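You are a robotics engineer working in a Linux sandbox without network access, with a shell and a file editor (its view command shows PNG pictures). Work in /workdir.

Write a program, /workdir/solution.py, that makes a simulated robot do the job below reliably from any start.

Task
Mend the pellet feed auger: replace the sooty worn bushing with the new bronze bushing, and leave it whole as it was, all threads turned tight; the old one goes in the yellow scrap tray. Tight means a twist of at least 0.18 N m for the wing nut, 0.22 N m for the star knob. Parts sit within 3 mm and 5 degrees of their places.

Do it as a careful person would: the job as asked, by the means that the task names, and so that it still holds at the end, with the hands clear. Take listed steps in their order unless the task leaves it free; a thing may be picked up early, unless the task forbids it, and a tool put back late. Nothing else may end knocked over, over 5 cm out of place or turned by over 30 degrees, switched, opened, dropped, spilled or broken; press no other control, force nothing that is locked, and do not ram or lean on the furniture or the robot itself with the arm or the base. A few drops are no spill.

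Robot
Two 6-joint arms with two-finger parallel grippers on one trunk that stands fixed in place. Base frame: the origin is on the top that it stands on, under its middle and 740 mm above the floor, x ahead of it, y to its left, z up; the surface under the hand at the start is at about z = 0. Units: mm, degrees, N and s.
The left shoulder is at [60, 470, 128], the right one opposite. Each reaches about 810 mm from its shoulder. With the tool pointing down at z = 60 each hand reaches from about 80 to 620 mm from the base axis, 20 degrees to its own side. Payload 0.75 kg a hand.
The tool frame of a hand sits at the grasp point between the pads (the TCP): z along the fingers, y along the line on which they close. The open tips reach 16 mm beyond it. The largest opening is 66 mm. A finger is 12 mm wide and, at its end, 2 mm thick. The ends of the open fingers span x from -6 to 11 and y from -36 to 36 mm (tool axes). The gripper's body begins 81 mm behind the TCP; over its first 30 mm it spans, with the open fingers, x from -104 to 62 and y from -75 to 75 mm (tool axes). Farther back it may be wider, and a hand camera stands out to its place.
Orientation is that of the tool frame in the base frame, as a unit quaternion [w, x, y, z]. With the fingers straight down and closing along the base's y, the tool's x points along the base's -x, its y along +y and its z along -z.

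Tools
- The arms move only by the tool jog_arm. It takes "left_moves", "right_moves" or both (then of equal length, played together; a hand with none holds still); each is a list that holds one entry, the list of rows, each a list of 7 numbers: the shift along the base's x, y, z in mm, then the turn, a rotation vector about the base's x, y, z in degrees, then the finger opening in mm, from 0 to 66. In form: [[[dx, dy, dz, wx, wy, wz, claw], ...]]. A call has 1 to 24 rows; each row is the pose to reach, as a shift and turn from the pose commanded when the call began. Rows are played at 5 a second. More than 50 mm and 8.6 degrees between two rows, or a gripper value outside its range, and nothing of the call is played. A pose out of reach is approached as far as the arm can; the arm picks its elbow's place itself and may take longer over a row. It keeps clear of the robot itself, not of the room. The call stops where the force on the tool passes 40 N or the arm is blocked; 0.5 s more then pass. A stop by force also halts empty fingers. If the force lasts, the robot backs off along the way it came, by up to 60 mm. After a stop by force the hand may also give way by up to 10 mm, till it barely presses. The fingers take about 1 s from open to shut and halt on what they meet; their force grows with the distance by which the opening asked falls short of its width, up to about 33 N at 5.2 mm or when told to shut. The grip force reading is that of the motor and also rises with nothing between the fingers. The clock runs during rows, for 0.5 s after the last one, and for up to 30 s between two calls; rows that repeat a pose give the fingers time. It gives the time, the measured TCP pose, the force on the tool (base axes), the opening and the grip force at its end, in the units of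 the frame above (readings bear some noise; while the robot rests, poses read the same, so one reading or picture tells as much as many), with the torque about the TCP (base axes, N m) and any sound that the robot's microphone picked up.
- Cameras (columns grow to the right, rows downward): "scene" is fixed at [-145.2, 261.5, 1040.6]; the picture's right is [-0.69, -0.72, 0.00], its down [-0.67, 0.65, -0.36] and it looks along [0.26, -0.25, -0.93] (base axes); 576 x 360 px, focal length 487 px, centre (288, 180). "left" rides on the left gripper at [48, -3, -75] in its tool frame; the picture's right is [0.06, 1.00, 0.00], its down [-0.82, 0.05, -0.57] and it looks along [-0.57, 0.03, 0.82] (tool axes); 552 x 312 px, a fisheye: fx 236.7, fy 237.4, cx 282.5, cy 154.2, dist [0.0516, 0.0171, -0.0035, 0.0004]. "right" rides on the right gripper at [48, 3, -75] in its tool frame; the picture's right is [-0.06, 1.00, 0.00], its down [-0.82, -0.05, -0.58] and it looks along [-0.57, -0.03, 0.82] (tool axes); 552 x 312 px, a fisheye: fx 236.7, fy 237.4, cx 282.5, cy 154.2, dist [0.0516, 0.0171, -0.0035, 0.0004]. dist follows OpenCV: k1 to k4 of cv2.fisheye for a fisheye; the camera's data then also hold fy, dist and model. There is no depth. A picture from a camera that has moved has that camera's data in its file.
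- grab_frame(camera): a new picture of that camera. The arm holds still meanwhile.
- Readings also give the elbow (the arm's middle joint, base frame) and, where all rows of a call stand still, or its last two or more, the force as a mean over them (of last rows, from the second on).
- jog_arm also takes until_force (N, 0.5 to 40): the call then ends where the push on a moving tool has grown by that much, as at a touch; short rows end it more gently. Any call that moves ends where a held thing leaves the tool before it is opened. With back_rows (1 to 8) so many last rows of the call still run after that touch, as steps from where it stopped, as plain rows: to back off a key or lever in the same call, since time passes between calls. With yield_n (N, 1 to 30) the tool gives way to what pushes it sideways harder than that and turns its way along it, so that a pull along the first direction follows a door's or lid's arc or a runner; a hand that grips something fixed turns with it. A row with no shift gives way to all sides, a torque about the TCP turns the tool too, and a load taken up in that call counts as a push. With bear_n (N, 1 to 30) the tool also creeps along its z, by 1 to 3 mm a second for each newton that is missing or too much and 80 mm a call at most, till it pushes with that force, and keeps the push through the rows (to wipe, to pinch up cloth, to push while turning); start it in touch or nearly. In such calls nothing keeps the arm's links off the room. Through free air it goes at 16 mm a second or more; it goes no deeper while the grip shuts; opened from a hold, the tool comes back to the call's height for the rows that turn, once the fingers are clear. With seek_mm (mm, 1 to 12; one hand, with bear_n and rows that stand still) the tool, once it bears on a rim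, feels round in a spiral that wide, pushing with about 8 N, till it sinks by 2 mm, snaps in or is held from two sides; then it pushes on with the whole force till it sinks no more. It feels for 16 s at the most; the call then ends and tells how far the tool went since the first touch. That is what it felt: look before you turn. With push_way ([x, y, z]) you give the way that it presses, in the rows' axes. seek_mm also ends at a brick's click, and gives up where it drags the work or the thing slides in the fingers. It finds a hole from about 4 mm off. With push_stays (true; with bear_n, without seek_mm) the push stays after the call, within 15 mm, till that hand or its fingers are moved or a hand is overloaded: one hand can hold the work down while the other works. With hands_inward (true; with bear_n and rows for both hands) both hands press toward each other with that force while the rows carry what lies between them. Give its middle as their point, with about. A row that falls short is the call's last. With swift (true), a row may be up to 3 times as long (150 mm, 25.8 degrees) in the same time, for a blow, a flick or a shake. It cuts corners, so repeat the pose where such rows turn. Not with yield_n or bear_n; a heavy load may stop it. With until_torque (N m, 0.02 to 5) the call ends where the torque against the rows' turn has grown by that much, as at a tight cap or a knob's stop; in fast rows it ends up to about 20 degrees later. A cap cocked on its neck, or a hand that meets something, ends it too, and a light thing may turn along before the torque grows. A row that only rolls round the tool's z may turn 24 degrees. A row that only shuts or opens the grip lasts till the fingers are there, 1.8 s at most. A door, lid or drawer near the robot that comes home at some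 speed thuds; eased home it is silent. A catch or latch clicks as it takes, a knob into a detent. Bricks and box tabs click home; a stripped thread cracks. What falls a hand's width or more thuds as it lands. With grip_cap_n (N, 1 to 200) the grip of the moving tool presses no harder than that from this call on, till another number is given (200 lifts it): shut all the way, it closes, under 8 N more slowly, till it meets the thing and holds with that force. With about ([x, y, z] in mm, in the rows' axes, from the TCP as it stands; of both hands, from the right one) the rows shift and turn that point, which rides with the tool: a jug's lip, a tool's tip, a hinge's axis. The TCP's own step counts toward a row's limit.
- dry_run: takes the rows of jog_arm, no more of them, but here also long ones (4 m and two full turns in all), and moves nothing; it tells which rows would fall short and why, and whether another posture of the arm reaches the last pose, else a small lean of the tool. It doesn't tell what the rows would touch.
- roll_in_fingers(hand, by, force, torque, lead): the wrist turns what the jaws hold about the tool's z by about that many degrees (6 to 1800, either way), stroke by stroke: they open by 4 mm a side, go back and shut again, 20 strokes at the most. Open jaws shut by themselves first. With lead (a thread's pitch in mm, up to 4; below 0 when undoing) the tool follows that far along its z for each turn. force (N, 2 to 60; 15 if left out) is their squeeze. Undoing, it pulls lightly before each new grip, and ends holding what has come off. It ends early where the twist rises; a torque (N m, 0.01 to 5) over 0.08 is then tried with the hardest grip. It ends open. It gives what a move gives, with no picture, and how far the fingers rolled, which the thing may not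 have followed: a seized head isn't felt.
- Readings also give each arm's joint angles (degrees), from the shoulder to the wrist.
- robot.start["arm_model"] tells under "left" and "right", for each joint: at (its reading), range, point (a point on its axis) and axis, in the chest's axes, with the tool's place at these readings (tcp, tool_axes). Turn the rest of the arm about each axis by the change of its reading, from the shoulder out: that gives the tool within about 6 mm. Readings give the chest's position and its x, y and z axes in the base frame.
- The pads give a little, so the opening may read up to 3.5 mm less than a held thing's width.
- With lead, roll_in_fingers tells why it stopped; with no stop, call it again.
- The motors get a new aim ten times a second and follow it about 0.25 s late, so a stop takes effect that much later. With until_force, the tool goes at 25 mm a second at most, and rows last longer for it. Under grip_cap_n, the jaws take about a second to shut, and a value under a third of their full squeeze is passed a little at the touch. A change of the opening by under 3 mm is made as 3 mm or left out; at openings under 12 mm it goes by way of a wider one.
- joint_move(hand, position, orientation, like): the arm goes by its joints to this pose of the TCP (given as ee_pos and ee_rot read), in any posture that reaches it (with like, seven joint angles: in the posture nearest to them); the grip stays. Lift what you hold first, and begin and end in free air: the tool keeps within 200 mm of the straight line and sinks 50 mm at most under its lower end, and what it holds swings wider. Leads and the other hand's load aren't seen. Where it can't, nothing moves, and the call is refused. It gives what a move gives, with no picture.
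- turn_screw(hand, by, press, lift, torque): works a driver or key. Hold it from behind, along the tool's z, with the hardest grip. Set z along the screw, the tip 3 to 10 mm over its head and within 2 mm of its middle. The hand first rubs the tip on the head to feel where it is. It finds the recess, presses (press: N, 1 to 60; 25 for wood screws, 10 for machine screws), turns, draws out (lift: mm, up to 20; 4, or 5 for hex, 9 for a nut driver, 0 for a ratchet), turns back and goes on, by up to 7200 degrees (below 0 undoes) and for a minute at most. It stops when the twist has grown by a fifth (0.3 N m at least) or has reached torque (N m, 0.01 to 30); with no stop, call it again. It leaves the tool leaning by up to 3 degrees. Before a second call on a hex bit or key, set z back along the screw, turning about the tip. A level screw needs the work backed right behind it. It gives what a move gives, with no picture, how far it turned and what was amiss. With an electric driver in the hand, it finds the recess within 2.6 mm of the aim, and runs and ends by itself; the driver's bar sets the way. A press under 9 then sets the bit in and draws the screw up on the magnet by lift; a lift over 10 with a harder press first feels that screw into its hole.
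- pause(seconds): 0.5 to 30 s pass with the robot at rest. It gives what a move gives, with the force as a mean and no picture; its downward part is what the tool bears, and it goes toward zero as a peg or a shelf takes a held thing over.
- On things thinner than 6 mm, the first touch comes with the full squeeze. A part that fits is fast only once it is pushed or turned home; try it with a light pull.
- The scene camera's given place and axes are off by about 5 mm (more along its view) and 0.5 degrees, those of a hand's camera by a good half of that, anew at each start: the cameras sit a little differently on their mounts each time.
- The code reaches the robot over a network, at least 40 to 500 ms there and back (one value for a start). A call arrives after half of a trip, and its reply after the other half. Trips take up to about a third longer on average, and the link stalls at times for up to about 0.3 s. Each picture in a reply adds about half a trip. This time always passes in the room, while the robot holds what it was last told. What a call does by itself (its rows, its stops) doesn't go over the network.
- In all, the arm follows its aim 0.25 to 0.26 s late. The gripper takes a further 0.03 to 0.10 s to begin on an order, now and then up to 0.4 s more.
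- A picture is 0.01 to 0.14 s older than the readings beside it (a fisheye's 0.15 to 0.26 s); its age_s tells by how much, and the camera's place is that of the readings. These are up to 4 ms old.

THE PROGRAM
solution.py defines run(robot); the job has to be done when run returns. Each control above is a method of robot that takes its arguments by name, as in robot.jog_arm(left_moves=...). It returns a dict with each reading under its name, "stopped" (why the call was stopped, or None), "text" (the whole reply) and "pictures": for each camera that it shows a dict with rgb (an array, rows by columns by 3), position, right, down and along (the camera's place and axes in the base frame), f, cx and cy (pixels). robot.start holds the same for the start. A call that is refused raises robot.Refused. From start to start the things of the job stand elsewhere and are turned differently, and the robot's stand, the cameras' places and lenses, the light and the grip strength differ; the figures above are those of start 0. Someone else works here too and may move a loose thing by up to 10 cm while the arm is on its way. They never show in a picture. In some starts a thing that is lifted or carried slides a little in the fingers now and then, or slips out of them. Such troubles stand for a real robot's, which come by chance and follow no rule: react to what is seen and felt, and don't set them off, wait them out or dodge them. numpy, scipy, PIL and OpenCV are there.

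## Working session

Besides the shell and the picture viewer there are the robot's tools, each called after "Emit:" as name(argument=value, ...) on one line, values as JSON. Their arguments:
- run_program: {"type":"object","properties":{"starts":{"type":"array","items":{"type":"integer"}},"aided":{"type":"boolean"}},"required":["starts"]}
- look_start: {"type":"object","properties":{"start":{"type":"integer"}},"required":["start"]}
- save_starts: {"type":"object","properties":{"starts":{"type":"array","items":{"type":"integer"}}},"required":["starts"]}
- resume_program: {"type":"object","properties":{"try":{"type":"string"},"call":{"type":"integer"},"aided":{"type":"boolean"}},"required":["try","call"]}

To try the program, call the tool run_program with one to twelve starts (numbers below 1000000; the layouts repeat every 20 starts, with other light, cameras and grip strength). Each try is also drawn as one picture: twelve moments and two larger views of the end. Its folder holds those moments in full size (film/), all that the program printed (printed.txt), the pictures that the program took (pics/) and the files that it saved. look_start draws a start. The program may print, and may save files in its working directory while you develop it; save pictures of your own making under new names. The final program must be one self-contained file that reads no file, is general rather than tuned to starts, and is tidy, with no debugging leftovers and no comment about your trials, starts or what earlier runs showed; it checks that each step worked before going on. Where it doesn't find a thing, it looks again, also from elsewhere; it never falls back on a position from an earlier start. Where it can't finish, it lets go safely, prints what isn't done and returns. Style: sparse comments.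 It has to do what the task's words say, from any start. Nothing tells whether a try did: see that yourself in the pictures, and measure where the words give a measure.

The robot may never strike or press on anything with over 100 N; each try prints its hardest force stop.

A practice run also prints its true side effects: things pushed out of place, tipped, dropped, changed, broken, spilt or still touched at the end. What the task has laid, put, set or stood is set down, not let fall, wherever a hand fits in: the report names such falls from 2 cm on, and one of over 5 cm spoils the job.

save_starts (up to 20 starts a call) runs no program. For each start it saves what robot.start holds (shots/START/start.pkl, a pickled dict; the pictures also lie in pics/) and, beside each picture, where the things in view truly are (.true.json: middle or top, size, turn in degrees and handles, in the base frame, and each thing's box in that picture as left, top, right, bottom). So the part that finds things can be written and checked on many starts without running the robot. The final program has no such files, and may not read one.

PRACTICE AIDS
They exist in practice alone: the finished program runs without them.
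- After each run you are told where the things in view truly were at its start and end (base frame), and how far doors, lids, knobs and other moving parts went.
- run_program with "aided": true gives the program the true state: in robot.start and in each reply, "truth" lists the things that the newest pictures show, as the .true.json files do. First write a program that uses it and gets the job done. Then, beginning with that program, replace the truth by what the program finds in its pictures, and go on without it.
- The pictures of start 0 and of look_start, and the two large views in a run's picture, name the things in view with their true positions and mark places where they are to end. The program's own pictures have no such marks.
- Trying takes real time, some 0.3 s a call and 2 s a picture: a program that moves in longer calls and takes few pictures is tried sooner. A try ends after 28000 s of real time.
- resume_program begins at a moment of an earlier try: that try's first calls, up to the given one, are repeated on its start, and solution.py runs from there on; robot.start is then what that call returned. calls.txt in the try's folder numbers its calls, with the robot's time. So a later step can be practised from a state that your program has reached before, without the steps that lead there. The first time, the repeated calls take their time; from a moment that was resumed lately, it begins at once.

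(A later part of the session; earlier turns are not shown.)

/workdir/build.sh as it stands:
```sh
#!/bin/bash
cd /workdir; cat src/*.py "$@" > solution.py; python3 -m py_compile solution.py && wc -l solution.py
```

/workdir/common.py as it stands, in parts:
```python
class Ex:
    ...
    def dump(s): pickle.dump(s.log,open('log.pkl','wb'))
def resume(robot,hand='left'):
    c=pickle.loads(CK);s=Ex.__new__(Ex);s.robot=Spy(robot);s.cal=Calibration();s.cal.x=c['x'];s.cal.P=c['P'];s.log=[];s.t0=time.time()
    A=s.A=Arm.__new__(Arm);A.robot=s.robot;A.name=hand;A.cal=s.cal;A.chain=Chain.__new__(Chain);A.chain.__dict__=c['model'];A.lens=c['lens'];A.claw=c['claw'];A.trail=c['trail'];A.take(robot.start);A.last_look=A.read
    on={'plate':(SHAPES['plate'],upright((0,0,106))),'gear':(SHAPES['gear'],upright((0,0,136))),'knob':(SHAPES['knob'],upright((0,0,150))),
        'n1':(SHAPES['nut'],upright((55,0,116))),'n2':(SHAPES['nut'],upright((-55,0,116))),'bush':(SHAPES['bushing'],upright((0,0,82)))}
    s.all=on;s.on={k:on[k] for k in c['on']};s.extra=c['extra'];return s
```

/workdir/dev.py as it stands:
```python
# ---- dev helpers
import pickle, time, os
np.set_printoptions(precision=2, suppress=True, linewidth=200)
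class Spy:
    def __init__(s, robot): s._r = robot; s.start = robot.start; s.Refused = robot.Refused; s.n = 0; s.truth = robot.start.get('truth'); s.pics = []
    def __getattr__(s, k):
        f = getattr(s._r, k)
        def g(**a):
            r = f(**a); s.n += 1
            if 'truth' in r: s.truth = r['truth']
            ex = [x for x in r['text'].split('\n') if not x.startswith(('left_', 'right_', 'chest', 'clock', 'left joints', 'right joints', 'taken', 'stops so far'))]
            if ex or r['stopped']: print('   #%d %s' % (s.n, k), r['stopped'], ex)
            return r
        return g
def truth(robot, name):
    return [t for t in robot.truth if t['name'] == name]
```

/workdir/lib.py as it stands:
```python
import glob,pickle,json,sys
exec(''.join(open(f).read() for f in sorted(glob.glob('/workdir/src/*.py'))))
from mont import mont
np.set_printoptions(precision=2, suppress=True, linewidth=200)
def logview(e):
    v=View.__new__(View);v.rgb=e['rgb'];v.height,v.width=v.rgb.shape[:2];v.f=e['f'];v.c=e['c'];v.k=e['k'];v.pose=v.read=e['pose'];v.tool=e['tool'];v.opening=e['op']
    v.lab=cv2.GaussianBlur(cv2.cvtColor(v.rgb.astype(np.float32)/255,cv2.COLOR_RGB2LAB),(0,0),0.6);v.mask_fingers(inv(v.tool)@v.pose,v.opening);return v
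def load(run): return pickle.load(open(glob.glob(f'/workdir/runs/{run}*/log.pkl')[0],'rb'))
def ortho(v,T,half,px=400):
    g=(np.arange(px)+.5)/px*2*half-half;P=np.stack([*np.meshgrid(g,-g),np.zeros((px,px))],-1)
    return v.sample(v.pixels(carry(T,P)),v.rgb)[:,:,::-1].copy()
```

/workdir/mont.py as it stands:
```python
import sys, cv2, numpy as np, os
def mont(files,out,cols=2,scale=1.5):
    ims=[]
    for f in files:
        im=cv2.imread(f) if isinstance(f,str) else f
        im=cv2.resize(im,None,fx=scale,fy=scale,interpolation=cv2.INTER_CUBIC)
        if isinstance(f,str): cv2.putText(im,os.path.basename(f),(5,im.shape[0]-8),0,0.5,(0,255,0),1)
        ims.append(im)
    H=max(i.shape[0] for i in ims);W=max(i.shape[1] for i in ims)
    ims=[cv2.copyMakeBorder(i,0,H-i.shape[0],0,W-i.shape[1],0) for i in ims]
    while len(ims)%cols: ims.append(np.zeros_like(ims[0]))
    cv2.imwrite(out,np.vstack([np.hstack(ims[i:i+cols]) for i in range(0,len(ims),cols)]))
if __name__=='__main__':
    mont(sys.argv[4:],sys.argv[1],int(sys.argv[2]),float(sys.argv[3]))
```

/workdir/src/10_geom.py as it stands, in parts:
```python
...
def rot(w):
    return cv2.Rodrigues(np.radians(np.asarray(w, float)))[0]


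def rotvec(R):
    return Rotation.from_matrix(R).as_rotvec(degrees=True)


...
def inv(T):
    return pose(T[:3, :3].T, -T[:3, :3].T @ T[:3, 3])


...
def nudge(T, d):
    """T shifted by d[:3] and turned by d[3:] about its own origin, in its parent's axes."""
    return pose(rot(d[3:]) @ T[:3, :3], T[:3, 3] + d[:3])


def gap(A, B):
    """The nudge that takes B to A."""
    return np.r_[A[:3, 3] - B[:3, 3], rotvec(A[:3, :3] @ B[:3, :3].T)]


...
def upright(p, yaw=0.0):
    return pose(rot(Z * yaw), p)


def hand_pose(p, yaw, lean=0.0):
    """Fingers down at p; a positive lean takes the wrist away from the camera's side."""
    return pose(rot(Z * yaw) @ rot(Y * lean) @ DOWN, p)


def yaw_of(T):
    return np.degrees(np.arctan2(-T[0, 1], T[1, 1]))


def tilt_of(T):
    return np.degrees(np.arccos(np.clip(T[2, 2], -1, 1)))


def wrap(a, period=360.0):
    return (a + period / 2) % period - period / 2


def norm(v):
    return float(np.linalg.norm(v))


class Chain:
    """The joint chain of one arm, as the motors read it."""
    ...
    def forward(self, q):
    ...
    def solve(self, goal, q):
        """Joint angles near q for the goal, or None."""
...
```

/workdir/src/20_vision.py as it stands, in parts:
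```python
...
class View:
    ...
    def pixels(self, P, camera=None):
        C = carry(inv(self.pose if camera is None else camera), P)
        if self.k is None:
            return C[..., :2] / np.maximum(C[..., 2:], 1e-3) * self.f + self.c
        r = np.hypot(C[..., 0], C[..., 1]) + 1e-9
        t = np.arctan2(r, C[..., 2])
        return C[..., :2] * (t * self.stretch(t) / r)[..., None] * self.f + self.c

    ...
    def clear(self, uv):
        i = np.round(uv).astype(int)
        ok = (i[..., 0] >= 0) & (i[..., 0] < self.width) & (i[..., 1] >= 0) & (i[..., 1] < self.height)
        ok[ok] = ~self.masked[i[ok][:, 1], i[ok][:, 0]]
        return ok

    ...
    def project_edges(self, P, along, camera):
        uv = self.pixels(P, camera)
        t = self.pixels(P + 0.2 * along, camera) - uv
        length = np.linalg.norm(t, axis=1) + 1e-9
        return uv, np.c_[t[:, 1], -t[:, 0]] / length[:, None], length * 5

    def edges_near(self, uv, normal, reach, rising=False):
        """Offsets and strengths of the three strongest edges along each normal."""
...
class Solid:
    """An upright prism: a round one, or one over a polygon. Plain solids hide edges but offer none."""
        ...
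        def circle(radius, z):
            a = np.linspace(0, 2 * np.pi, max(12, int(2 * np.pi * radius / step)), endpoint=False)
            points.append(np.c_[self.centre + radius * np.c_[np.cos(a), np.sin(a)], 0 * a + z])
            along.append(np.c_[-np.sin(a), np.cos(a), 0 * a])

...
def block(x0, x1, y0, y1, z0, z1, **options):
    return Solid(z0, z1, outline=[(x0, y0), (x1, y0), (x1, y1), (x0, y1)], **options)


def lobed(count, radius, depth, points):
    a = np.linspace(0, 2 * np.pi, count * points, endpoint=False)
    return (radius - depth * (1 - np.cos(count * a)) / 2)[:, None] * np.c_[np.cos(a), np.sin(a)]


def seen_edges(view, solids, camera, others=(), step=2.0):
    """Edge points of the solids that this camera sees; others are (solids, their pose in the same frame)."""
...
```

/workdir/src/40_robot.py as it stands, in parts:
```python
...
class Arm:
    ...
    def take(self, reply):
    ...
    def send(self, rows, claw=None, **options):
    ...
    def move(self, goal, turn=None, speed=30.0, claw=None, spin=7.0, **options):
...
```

View /tmp/a.png

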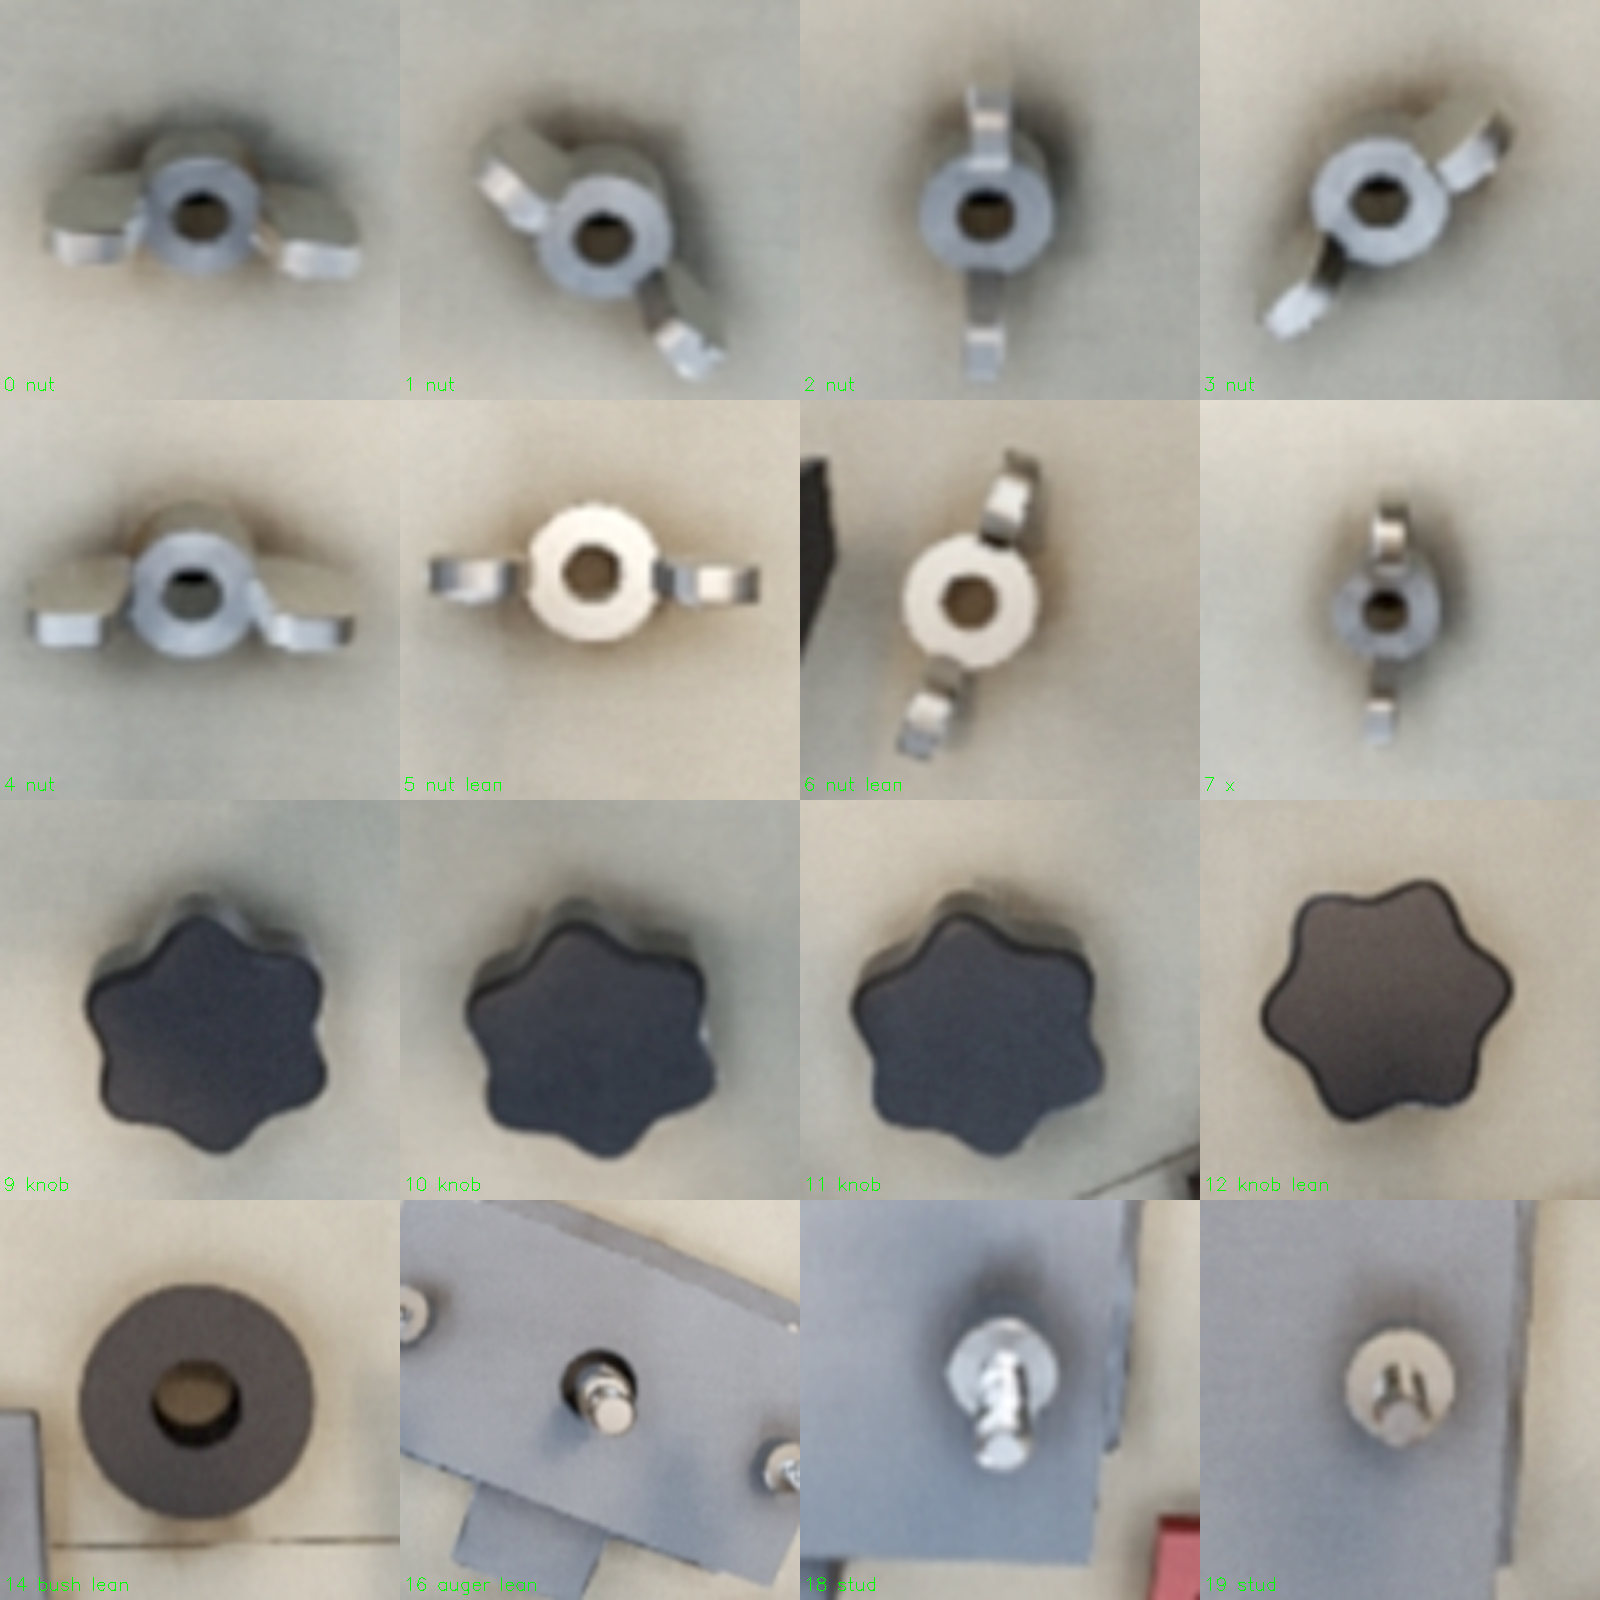

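```bash
cd /workdir; cat > shapefit.py <<'E'
from lib import *
class Wire:
    plain=False
    def __init__(s,P): s.P=np.array(P,float)
    def edges(s,eye,step):
        t=np.gradient(s.P,axis=0);return s.P,t/np.linalg.norm(t,axis=1)[:,None]
    def hides(s,P,eye,skin=0): return np.zeros(len(P),bool)
def alledges(solids,eye,step): return [np.vstack(a) for a in zip(*(s.edges(eye,step) for s in solids if not s.plain))]
def bundle(items,shape,p0,sig,reaches=(6,5,4,3,3,2,2,2),step=1.0,own=(.3,.1),common=(4,4,3,.5,.5,8),draw=None,r=45):
    """items: (view, group); groups: dict of poses"""
    views,groups=items
    keys=list(groups);n=len(p0);x=np.zeros(n+6*len(keys)+6*len(views))
    S=np.r_[sig,np.tile(common,len(keys)),np.tile([own[0]]*3+[own[1]]*3,len(views))]
    def cam(x,i):
        v,g=views[i];k=n+6*keys.index(g);j=n+6*len(keys)+6*i
        return inv(nudge(nudge(groups[g],x[k:k+6]),x[j:j+6]))@v.pose
    for reach in reaches:
        H=np.diag(1/S**2);b=-x/S**2;sh=[]
        for i,(v,g) in enumerate(views):
            c=cam(x,i);so=shape(p0+x[:n]);P,al=alledges(so,c[:3,3],step);uv,nm,ln=v.project_edges(P,al,c);ok=v.clear(uv)&(ln>.2)
            for s in so: ok&=~s.hides(P,c[:3,3],.3)
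            off,st=v.edges_near(uv[ok],nm[ok],reach);w=np.clip((st-1)/5,0,1)/(1+(off/max(reach/3,.6))**2)**2;e=off[np.arange(len(off)),w.argmax(1)];w=w.max(1)
            J=np.zeros((ok.sum(),len(x)));k=n+6*keys.index(g);j=n+6*len(keys)+6*i
            for a in [*range(n),*range(k,k+6),*range(j,j+6)]:
                y=x.copy();y[a]+=1e-4;P2=alledges(shape(p0+y[:n]),c[:3,3],step)[0] if a<n else P
                if len(P2)==len(P): J[:,a]=((v.pixels(P2,cam(y,i))-uv)*nm).sum(1)[ok]*1e4
            H+=J.T@(J*w[:,None])/.5**2;b+=J.T@(w*e)/.5**2;sh.append(np.mean((abs(e)<.9)&(w>.08)))
        x+=np.linalg.solve(H,b)
    print('params',p0+x[:n],'+-',np.sqrt(np.diag(np.linalg.inv(H)))[:n],'share',np.array(sh))
    for k,g in enumerate(keys): T=nudge(groups[g],x[n+6*k:n+6*k+6]);print(' ',g,T[:3,3],round(yaw_of(T),1),round(tilt_of(T),1))
    out=[]
    for i,(v,g) in enumerate(views):
        c=cam(x,i);P,al=seen_edges(v,shape(p0+x[:n]),c,step=step);out.append(overlay(v,v.pixels(P,c),r))
    return out
def overlay(v,uv,r,px=400):
    m=np.round((uv.max(0)+uv.min(0))/2);im=cv2.getRectSubPix(v.rgb[:,:,::-1].copy(),(2*r+1,2*r+1),tuple(m));k=px/(2*r+1);im=cv2.resize(im,(px,px),interpolation=cv2.INTER_CUBIC)
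    im=(255*(im/255.)**0.8).astype(np.uint8)
    for p in (uv-m+r+.5)*k-.5: cv2.circle(im,(int(round(p[0])),int(round(p[1]))),1,(0,255,0),-1)
    return im
if __name__=='__main__':
    A,B,C=load('009'),load('010'),load('011');out=[]
    def nut(p):
        a=np.radians(np.linspace(20,170,12));e=np.c_[p[3]*np.cos(a),p[4]*np.sin(a)];e[:,0]+=p[7]*e[:,1];e+=(p[2],19-p[4])
        return [Solid(0,10,radius=p[0],bore=p[1],rims=(1,),uprights=False),*(Wire(np.c_[i*e[:,0],0*a+j*p[5],e[:,1]+p[6]]) for i in(-1,1) for j in (-1,1))]
    out+=bundle(([(logview(C[i]),'a') for i in range(8)],{'a':upright((151.7,260.3,0),-52)}),nut,np.array([7,3.15,11.5,5.5,7,2,0,.2]),[.5,.5,2,2,2,.5,1,.3],r=40,step=1.5)
    def knob(p): return [Solid(15,28.5,outline=lobed(6,p[0],p[1],10),radius=14,rims=(1,),uprights=False)]
    out+=bundle(([(logview(C[i]),'a') for i in (9,10,11,12)],{'a':upright((202.3,297,0),160)}),knob,np.array([16.8,2.6]),[.5,.5],r=50,step=3)
    def gear(p): return [Solid(0,14,outline=lobed(24,p[0],p[1],2),radius=23,bore=p[2],rims=(1,),uprights=False)]
    out+=bundle(([(logview(A[i]),'a') for i in (14,15)],{'a':upright((273,328.3,0),0)}),gear,np.array([27.2,3.3,4.3]),[.5,.5,.5],r=70,step=2)
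    def bush(p): return [Solid(p[2],24,radius=p[0],bore=p[1])]
    out+=bundle(([(logview(B[14]),'a'),(logview(B[15]),'a'),(logview(C[13]),'a'),(logview(C[14]),'a')],{'a':upright((222,220,0),0)}),bush,np.array([17,6.4,12]),[.5,.5,1],r=50,step=2)
    mont(out,'/tmp/a.png',5,.9)
E
python3 shapefit.py
```

```text
params [ 7.04  3.08 11.97  5.09  6.18  1.76  0.36 -0.01] +- [0.03 0.04 0.19 0.43 1.58 0.02 0.15 0.05] share [0.92 0.31 0.87 0.85 0.83 0.89 0.27 0.81]
  a [151.43 259.45   1.24] -50.7 0.2
params [16.6   3.03] +- [0.08 0.07] share [1.   1.   0.23 0.55]
  a [202.09 295.49   0.97] 160.9 0.5
params [28.76  3.69  4.45] +- [0.27 0.1  0.07] share [0.99 1.  ]
  a [273.59 327.26  -0.87] 0.3 0.4
params [16.82  6.4  12.93] +- [0.12 0.06 0.31] share [0.94 0.93 0.34 1.  ]
  a [220.52 220.13   2.92] -0.0 0.3
```

View /tmp/a.png

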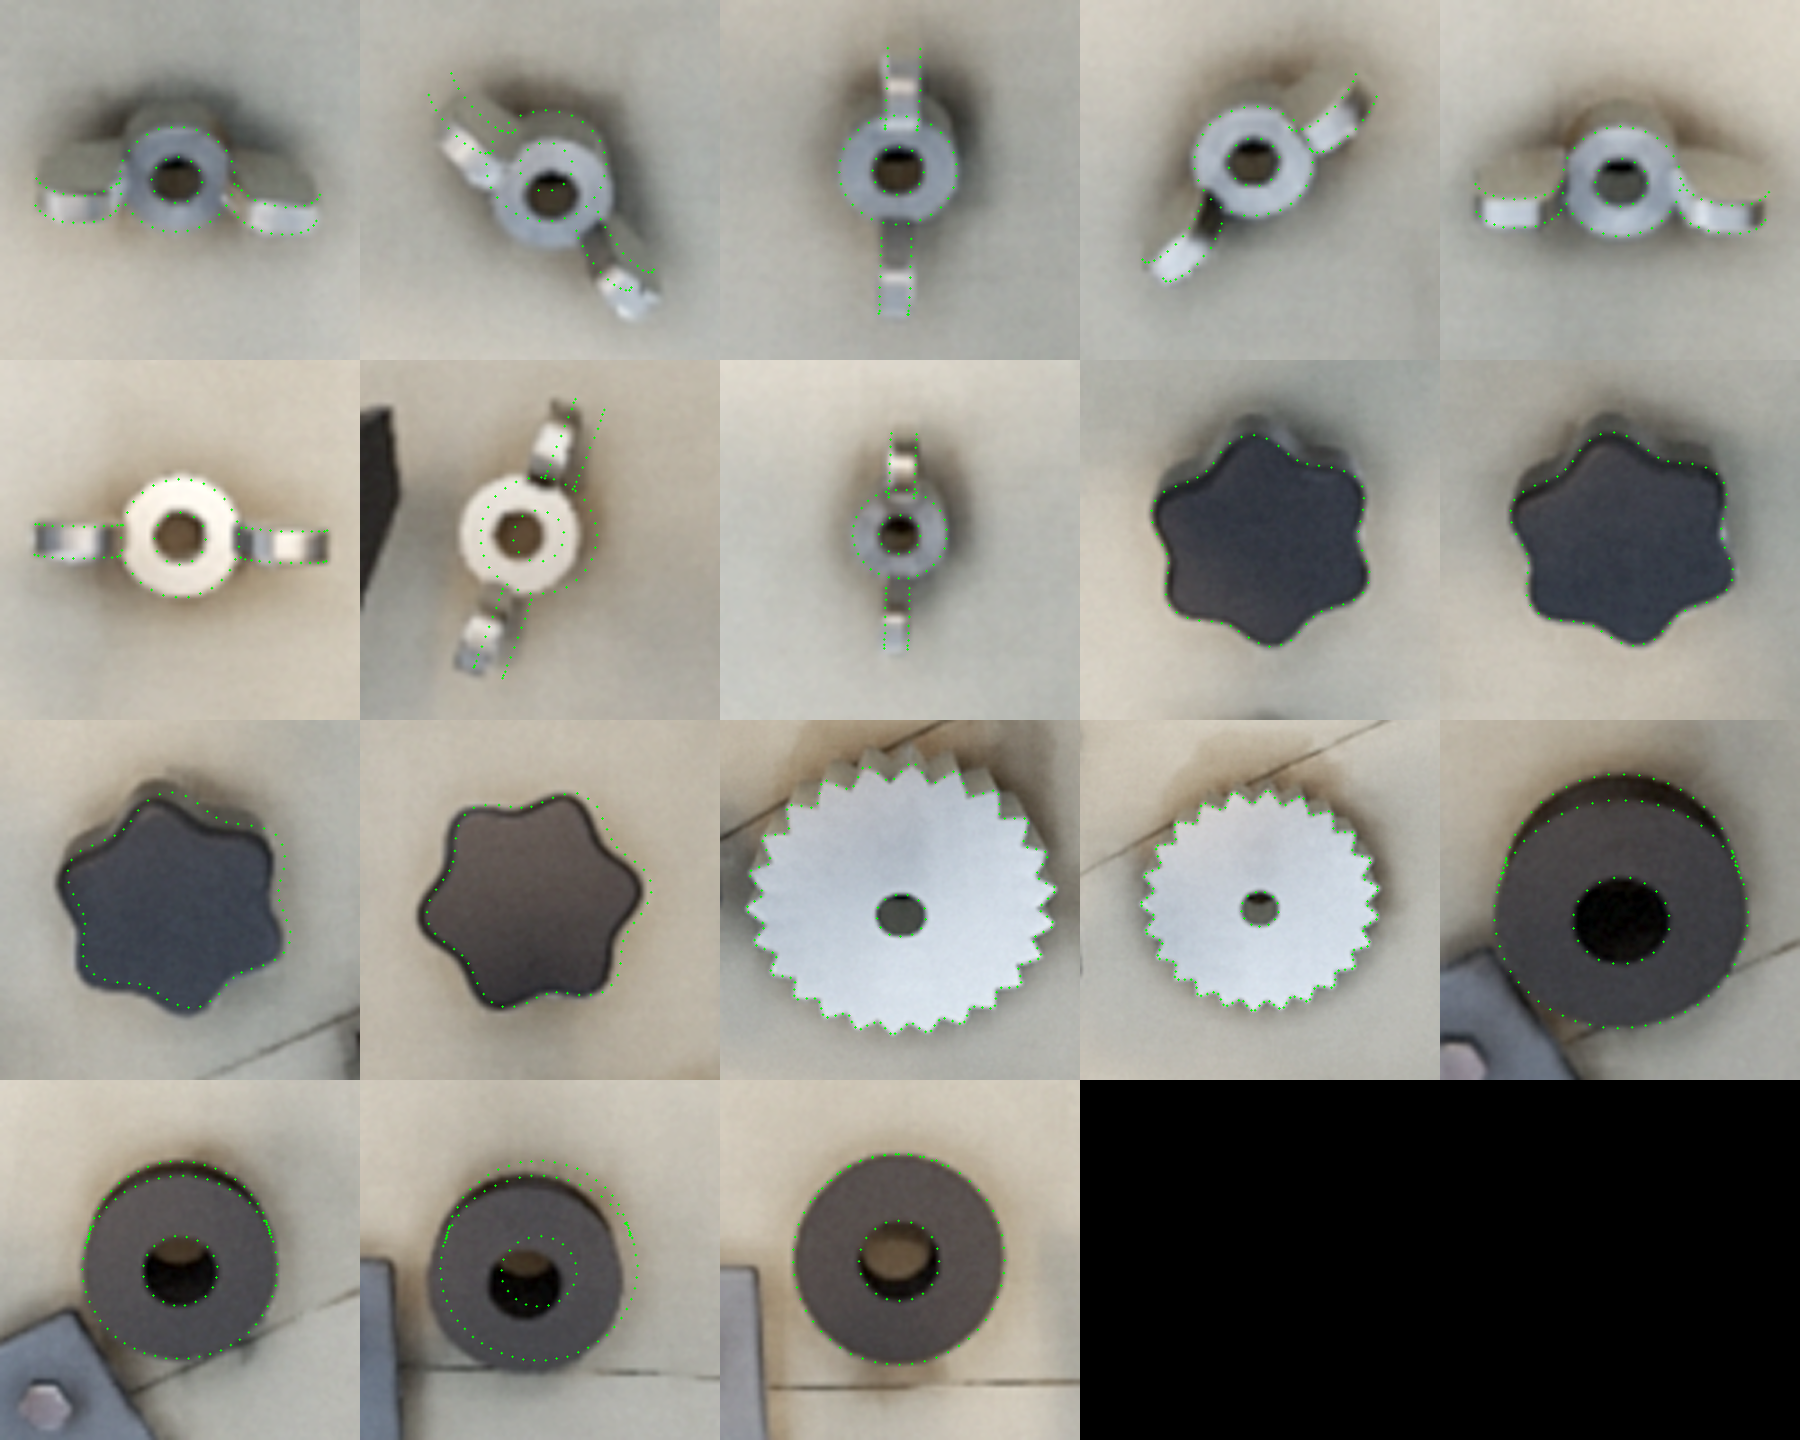

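```bash
cd /workdir; cat > /tmp/t.py <<'E'
import sys;sys.path.insert(0,'/workdir')
from shapefit import *
A,B,C=load('009'),load('010'),load('011');out=[]
def grp(L,idx,T): return ([(logview(L[i]),i) for i in idx],{i:L[i]['auger']@T for i in idx})
def gear(p): return [Solid(0,14,outline=lobed(24,p[0],p[1],2),radius=23,bore=p[2],rims=(1,),uprights=False)]
out+=bundle(grp(A,(10,11),upright((0,0,136))),gear,np.array([28,3.6,4.3]),[.5,.5,.5],r=80,step=2,common=(.7,.7,.2,.2,.2,3))
def knob(p): return [Solid(15,28.5,outline=lobed(6,p[0],p[1],10),radius=14,rims=(1,),uprights=False)]
out+=bundle(grp(A,(1,2,4,5),upright((0,0,150))),knob,np.array([16.8,2.6]),[.5,.5],r=50,step=3,common=(.7,.7,.2,.2,.2,3))
def nut(p): return [Solid(0,p[2],radius=p[0],bore=p[1],rims=(1,),uprights=False)]
out+=bundle(grp(A,(16,17),upright((55,0,116))),nut,np.array([7,3.1,10]),[.1,.1,1],r=40,step=1,common=(.3,.3,.2,.2,.2,3))
def plate(p): return [block(-p[0],p[0],-p[1],p[1],0,10),Solid(0,10,radius=p[2],rims=(1,),uprights=False),*(Solid(0,10,(i*p[4],0),radius=p[3],rims=(1,),uprights=False) for i in (-1,1))]
out+=bundle(([(logview(B[i]),0) for i in (5,6)],{0:upright((382,278,0),-89)}),plate,np.array([70,20,7,3.5,55]),[.05,.05,.5,.5,1],r=140,step=2)
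def head(p): return [block(-p[0],p[0],-p[1],p[1],80,94),Solid(93,94,radius=p[2],rims=(1,),uprights=False),*(Solid(94,106,(i*55,0),radius=p[3],rims=(1,),uprights=False) for i in (-1,1)),
   *(Solid(106,p[4],(i*55,0),radius=p[5],rims=(1,),uprights=False) for i in (-1,1)),Solid(94,136,radius=6,rims=(1,)),Solid(136,p[6],radius=p[7],rims=(1,),uprights=False)]
out+=bundle((lambda a,b:(a[0]+[(v,g+100) for v,g in b[0]],{**a[1],**{k+100:v for k,v in b[1].items()}}))(grp(B,(16,17,18,19),np.eye(4)),grp(C,(16,18,19),np.eye(4))),head,np.array([70,36,10.3,7,126,2.3,163,3.2]),[.05,.5,.5,.5,1.5,.5,1.5,.5],r=110,step=2,common=(.5,.5,.5,.1,.1,.1))
mont(out,'/tmp/a.png',5,.9)
E
python3 /tmp/t.py | grep -v '^  '; cat > exp3.py <<'E'
def run(robot):
    s=resume(robot);A=s.A
    try:
        c=np.array((285,110,215.))
        for p,yaw,sp,spin in (((0,0,0),0,30,20),((0,0,0),-90,30,20),((-60,100,0),-90,30,7),((-60,100,-80),-90,30,7),((-60,100,-90),-90,8,7),((-55,100,-90),-90,8,7),((-55,100,-60),-90,8,7),((0,0,0),-30,45,7)):
            g=hand_pose(c+p,yaw);A.move(g,speed=sp,spin=spin);o=[gap(A.tool,g)]
            for k in range(3): A.take(s.robot.pause(seconds=0.5));o.append(gap(A.tool,g))
            print(p,yaw);print(np.array(o))
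        t=time.time();time.sleep(1.0);print('slept',time.time()-t,A.reply['clock'],s.robot.grab_frame(camera='left')['pictures']['left'].keys(),s.robot.pause(seconds=.5)['clock'])
        try: print(len(open('/workdir/lib.py').read()))
        except Exception as e: print(e)
    finally: s.dump()
E
./build.sh dev.py ck.py common.py exp3.py
```

```text
params [28.06  3.6   3.99] +- [0.1  0.12 0.08] share [0.94 0.95]
params [16.95  3.07] +- [0.06 0.07] share [0.8  0.85 0.98 1.  ]
params [ 7.03  3.19 11.59] +- [0.05 0.05 0.51] share [0.91 0.8 ]
params [70.   20.05  6.8   3.43 55.15] +- [0.05 0.04 0.05 0.08 0.13] share [0.99 0.99]
params [ 70.    36.05  10.42   6.82 127.59   2.61 163.9    3.56] +- [0.04 0.02 0.03 0.03 0.13 0.05 0.17 0.05] share [0.83 0.88 0.88 0.83 0.93 0.86 0.92]
621 solution.py
```

View /tmp/a.png

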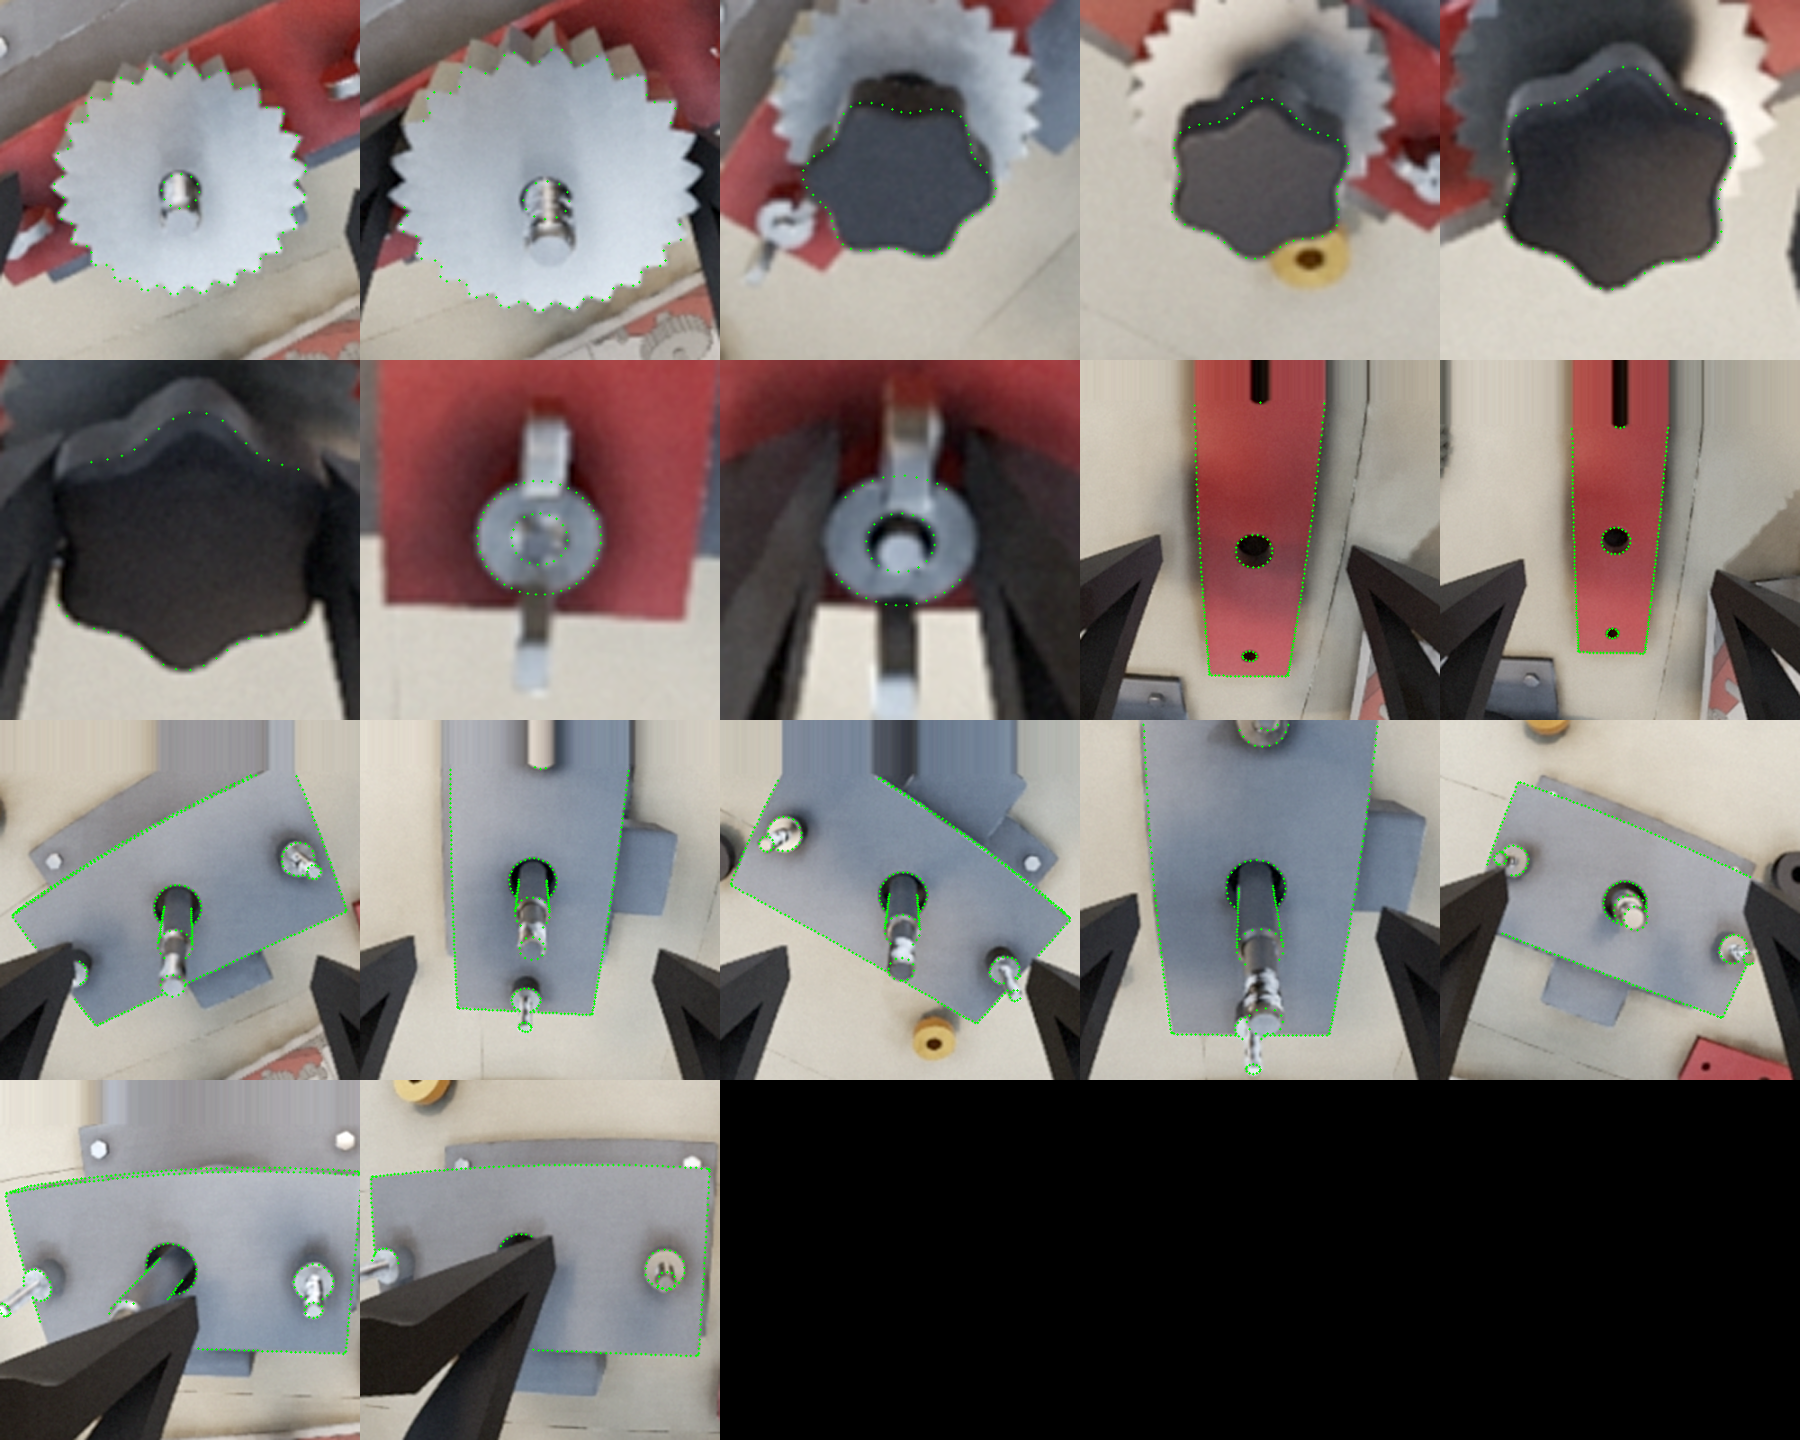

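Emit:
resume_program(try="010_start3", call=496, aided=true)

```text
start 3: the program ran to its end; ended at 658 s after 34 calls; force stops 0; side effects: none; picture: runs/012_start3/film.png
truly, at the start (base frame, mm): new bronze bushing middle [182.0, 14.0, 12.0], turned 159.0 degrees; retainer plate middle [285.0, 110.0, 111.0], turned -90.0 degrees; drive gear middle [285.0, 110.0, 143.0], turned -90.0 degrees; wing nut middle [285.0, 165.0, 126.0], turned -90.0 degrees; wing nut middle [285.0, 55.0, 126.0], turned -90.0 degrees; star knob middle [285.0, 110.0, 164.0], turned -90.0 degrees; sooty worn bushing middle [285.0, 110.0, 94.0], turned -90.0 degrees; yellow scrap tray inside top [280.0, -180.0, 4.0], turned -90.0 degrees; yellow scrap tray middle [280.0, -180.0, 13.0], turned -90.0 degrees; leaflet middle [567.0, 61.0, 133.0], turned -80.0 degrees
truly, at the end (base frame, mm): new bronze bushing middle [182.0, 14.0, 12.0], turned 159.0 degrees; retainer plate middle [383.0, 277.0, 5.0], turned -90.0 degrees; drive gear middle [274.0, 328.0, 7.0], turned -90.0 degrees; wing nut middle [155.0, 340.0, 10.0], turned -53.0 degrees; wing nut middle [153.0, 261.0, 10.0], turned -52.0 degrees; star knob middle [204.0, 296.0, 15.0], turned 160.0 degrees; sooty worn bushing middle [222.0, 221.0, 12.0], turned -30.0 degrees; yellow scrap tray inside top [280.0, -180.0, 4.0], turned -90.0 degrees; leaflet middle [567.0, 61.0, 133.0], turned -80.0 degrees; yellow scrap tray middle [280.0, -180.0, 13.0], turned -90.0 degrees
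(0, 0, 0) 0
[[-1.52  2.11  5.27  2.34 -1.27 -0.26]
 [-2.1   1.91  7.06  2.56 -1.39  0.21]
 [-2.09  1.8   7.35  2.45 -1.39  0.21]
 [-2.11  1.71  7.55  2.45 -1.39  0.21]]
(0, 0, 0) -90
[[ 1.2   0.9  -0.6   0.46  2.2   0.41]
 [ 1.49  0.42 -0.78  0.71  2.29  0.  ]
 [ 1.59  0.42 -0.68  0.71  2.29  0.  ]
 [ 1.4   0.12 -0.89  0.71  2.29  0.  ]]
(-60, 100, 0) -90
[[ 0.73 -1.5   0.64 -0.3  -0.15  0.05]
 [ 0.12 -0.51  0.25 -0.14 -0.14  0.05]
 [ 0.02 -0.4   0.24 -0.15 -0.14  0.05]
 [ 0.04 -0.41  0.14 -0.14 -0.15  0.05]]
(-60, 100, -80) -90
[[-2.42  0.3   2.95 -0.16 -0.29 -0.14]
 [-2.52  0.19  2.44 -0.17 -0.29 -0.14]
 [-2.52  0.17  2.25 -0.16 -0.29 -0.14]
 [-2.62  0.17  2.05 -0.16 -0.29 -0.14]]
(-60, 100, -90) -90
[[ 0.09  0.43 -0.03 -0.18  0.07  0.31]
 [ 0.41  0.7  -0.33 -0.17  0.07  0.31]
 [ 0.3   0.8  -0.53 -0.09 -0.01  0.31]
 [ 0.49  1.02 -0.82 -0.09 -0.01  0.31]]
(-55, 100, -90) -90
[[-0.96 -0.19 -0.04 -0.1   0.19 -0.34]
 [-0.87 -0.27  0.07 -0.1   0.19 -0.34]
 [-0.87 -0.37  0.16 -0.1   0.19 -0.18]
 [-0.76 -0.47  0.26 -0.1   0.19 -0.18]]
(-55, 100, -60) -90
[[ 1.99  0.97 -2.26  0.32  0.41  0.14]
 [ 2.07  0.85 -1.86  0.31  0.42  0.14]
 [ 2.08  0.95 -1.66  0.32  0.25  0.14]
 [ 2.19  0.85 -1.37  0.24  0.33  0.22]]
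(0, 0, 0) -30
[[-0.4  -1.1  -2.72  1.74 -0.76 -0.44]
 [-0.19 -1.41 -2.99  1.99 -0.72 -0.21]
 [-0.19 -1.51 -3.    1.99 -0.72 -0.21]
 [-0.18 -1.61 -3.    1.99 -0.72 -0.21]]
slept 1.0001599788665771 656.0 dict_keys(['position', 'right', 'down', 'along', 'f', 'cx', 'cy', 'fy', 'dist', 'model', 'age_s', 'rgb']) 658.1
804
```

```bash
cd /workdir; cat > exp3.py <<'E'
def run(robot):
    s=resume(robot);A=s.A;R=s.robot;rng=np.random.default_rng(1);D=[]
    C=hand_pose((285,150,260),0);q=Rotation.from_matrix(C[:3,:3]).as_quat()
    r=R.joint_move(hand='left',position=[285,150,260],orientation=[float(v) for v in (q[3],*q[:3])]);print(r['text']);A.take(r)
    A.take(R.pause(seconds=0.5));print(gap(A.read,C))
    for k in range(150):
        if k%10==0:
            g=hand_pose((rng.uniform(200,330),rng.uniform(60,300),rng.uniform(220,260)),rng.uniform(-170,60),rng.uniform(-15,15))
            home=g
        elif k%10<7: g=nudge(C,rng.normal(size=6)*np.r_[3,3,3,.6,.6,.6]*rng.choice([.3,1,2]))
        else: g=nudge(C,np.r_[rng.normal(size=2)*1,rng.choice([-10,10]),0,0,0])
        turn=yaw_of(g)-yaw_of(C) if k%10==0 else 0
        if k%10==0: turn=wrap(yaw_of(g)+55)-wrap(yaw_of(C)+55)
        rest=rotvec(rot(-Z*turn)@g[:3,:3]@C[:3,:3].T);d=g[:3,3]-C[:3,3];n=int(np.ceil(max(1,norm(d)/30,abs(turn)/18+norm(rest)/7)))
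        rows=[np.r_[d*t,rotvec(rot(Z*turn*t)@rot(rest*t))] for t in np.arange(1,n+1)/n]
        r=A.send(rows,swift=bool(k%10==0));C=nudge(C,rows[-1]);e=dict(C=C,q=[A.q],M=[A.read],t=[r['clock']],F=[np.r_[A.force,A.torque]],text=r['text'])
        if k==0: print(r['text'])
        for j in range(1 if k%10 else 4):
            r=A.take(R.pause(seconds=0.5 if j<2 else 3));e['q'].append(A.q);e['M'].append(A.read);e['t'].append(r['clock']);e['F'].append(np.r_[A.force,A.torque])
        D.append(e)
    pickle.dump((D,A.chain.__dict__),open('cmd.pkl','wb'))
E
./build.sh dev.py ck.py common.py exp3.py
```

```text
630 solution.py
```

Emit:
resume_program(try="010_start3", call=496)

```text
start 3: the program ran to its end; ended at 1033 s after 347 calls; force stops 0; side effects: none; picture: runs/013_start3/film.png
truly, at the start (base frame, mm): new bronze bushing middle [182.0, 14.0, 12.0], turned 159.0 degrees; retainer plate middle [285.0, 110.0, 111.0], turned -90.0 degrees; drive gear middle [285.0, 110.0, 143.0], turned -90.0 degrees; wing nut middle [285.0, 165.0, 126.0], turned -90.0 degrees; wing nut middle [285.0, 55.0, 126.0], turned -90.0 degrees; star knob middle [285.0, 110.0, 164.0], turned -90.0 degrees; sooty worn bushing middle [285.0, 110.0, 94.0], turned -90.0 degrees; yellow scrap tray inside top [280.0, -180.0, 4.0], turned -90.0 degrees; yellow scrap tray middle [280.0, -180.0, 13.0], turned -90.0 degrees; leaflet middle [567.0, 61.0, 133.0], turned -80.0 degrees
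truly, at the end (base frame, mm): new bronze bushing middle [182.0, 14.0, 12.0], turned 159.0 degrees; retainer plate middle [383.0, 277.0, 5.0], turned -90.0 degrees; drive gear middle [274.0, 328.0, 7.0], turned -90.0 degrees; wing nut middle [155.0, 340.0, 10.0], turned -53.0 degrees; wing nut middle [153.0, 261.0, 10.0], turned -52.0 degrees; star knob middle [204.0, 296.0, 15.0], turned 160.0 degrees; sooty worn bushing middle [222.0, 221.0, 12.0], turned -30.0 degrees; yellow scrap tray inside top [280.0, -180.0, 4.0], turned -90.0 degrees; yellow scrap tray middle [280.0, -180.0, 13.0], turned -90.0 degrees; leaflet middle [567.0, 61.0, 133.0], turned -80.0 degrees
clock: 621.0
left_ee_pos: [285.5, 147.9, 245.9]
left_ee_rot: [-0.011, 0.003, 1.0, 0.016]
left_force: [4.8, -6.7, -0.7]
left_torque: [-0.03, 0.11, -0.05]
left_opening: 66.1
left_grip_force: 0.1
left_joint angles: [55.0, 8.3, 0.0, 76.1, 0.0, 97.7, 54.7]
left_elbow: [118.9, 385.9, 416.0]
right_ee_pos: [276.9, -82.3, 327.6]
right_ee_rot: [-0.004, -0.003, 1.0, -0.008]
right_force: [-0.2, -0.2, 0.3]
right_torque: [-0.01, -0.01, 0.01]
right_opening: 66.1
right_grip_force: 0.0
right_joint angles: [60.8, 29.2, 0.0, 27.2, 0.0, 124.7, 60.4]
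right_elbow: [157.0, -297.1, 360.9]
chest position: [0.1, 0.0, 128.1]
chest axes: [[1.0, 0.0, 0.0], [0.0, 1.0, 0.0], [0.0, 0.0, 1.0]]
stops so far: 1, the hardest at 40 N
[  0.3   -2.1  -13.3    1.72   1.03  -0.23]
clock: 623.7
left_ee_pos: [264.5, 288.0, 222.2]
left_ee_rot: [0.042, -0.406, 0.913, 0.029]
left_force: [3.6, -5.1, 2.0]
left_torque: [0.09, 0.11, 0.0]
left_opening: 66.1
left_grip_force: 0.0
left_joint angles: [45.8, -15.3, 0.0, 107.6, -5.6, 89.2, 93.8]
left_elbow: [45.0, 484.9, 433.0]
right_ee_pos: [276.9, -82.3, 327.6]
right_ee_rot: [-0.004, -0.003, 1.0, -0.008]
right_force: [-1.3, 0.0, -0.3]
right_torque: [0.02, 0.0, 0.0]
right_opening: 66.1
right_grip_force: 0.0
right_joint angles: [60.8, 29.2, 0.0, 27.2, 0.0, 124.7, 60.4]
right_elbow: [157.0, -297.1, 360.9]
left joints allow a turn about the tool's z of: [260.0, -80.0]
chest position: [0.1, 0.0, 128.1]
chest axes: [[1.0, 0.0, 0.0], [0.0, 1.0, 0.0], [0.0, 0.0, 1.0]]
stops so far: 1, the hardest at 40 N
```

```bash
cd /workdir; cat > /tmp/t.py <<'E'
import sys;sys.path.insert(0,'/workdir')
from lib import *
import matplotlib;matplotlib.use('Agg');import matplotlib.pyplot as plt
D,m=pickle.load(open('runs/013_start3/cmd.pkl','rb'));ch=Chain.__new__(Chain);ch.__dict__=m
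qc=[];qm=[];q0=[]
for e in D:
    q=e['q'][1];M=e['M'][1];F=ch.forward(q)[0]
    qc.append(ch.solve(nudge(F,gap(e['C'],M)),q));qm.append(q);q0.append(e['q'][0])
qc,qm,q0=map(np.array,(qc,qm,q0));pickle.dump((qc,qm,q0),open('/tmp/q.pkl','wb'))
f,ax=plt.subplots(6,2,figsize=(18,14),gridspec_kw=dict(width_ratios=[3,1]))
dq=np.diff(qc,axis=0);lag=qc-qm
for j in range(6):
    ax[j,0].plot(lag[:,j],'.-');ax[j,0].plot((qc-q0)[:,j],'r.',ms=3);ax[j,0].grid()
    k=np.arange(1,150)%10!=0
    ax[j,1].plot((lag[:-1,j]+dq[:,j])[k],lag[1:,j][k],'.');ax[j,1].grid()
plt.tight_layout();plt.savefig('/tmp/a.png',dpi=90)
for e in D[::10]: print([np.round(gap(M,e['C'])[[0,1,2]],1).tolist() for M in e['M']])
E
python3 /tmp/t.py
```

```text
Traceback (most recent call last):
  File "/tmp/t.py", line 3, in <module>
    import matplotlib;matplotlib.use('Agg');import matplotlib.pyplot as plt
    ^^^^^^^^^^^^^^^^^
ModuleNotFoundError: No module named 'matplotlib'
```

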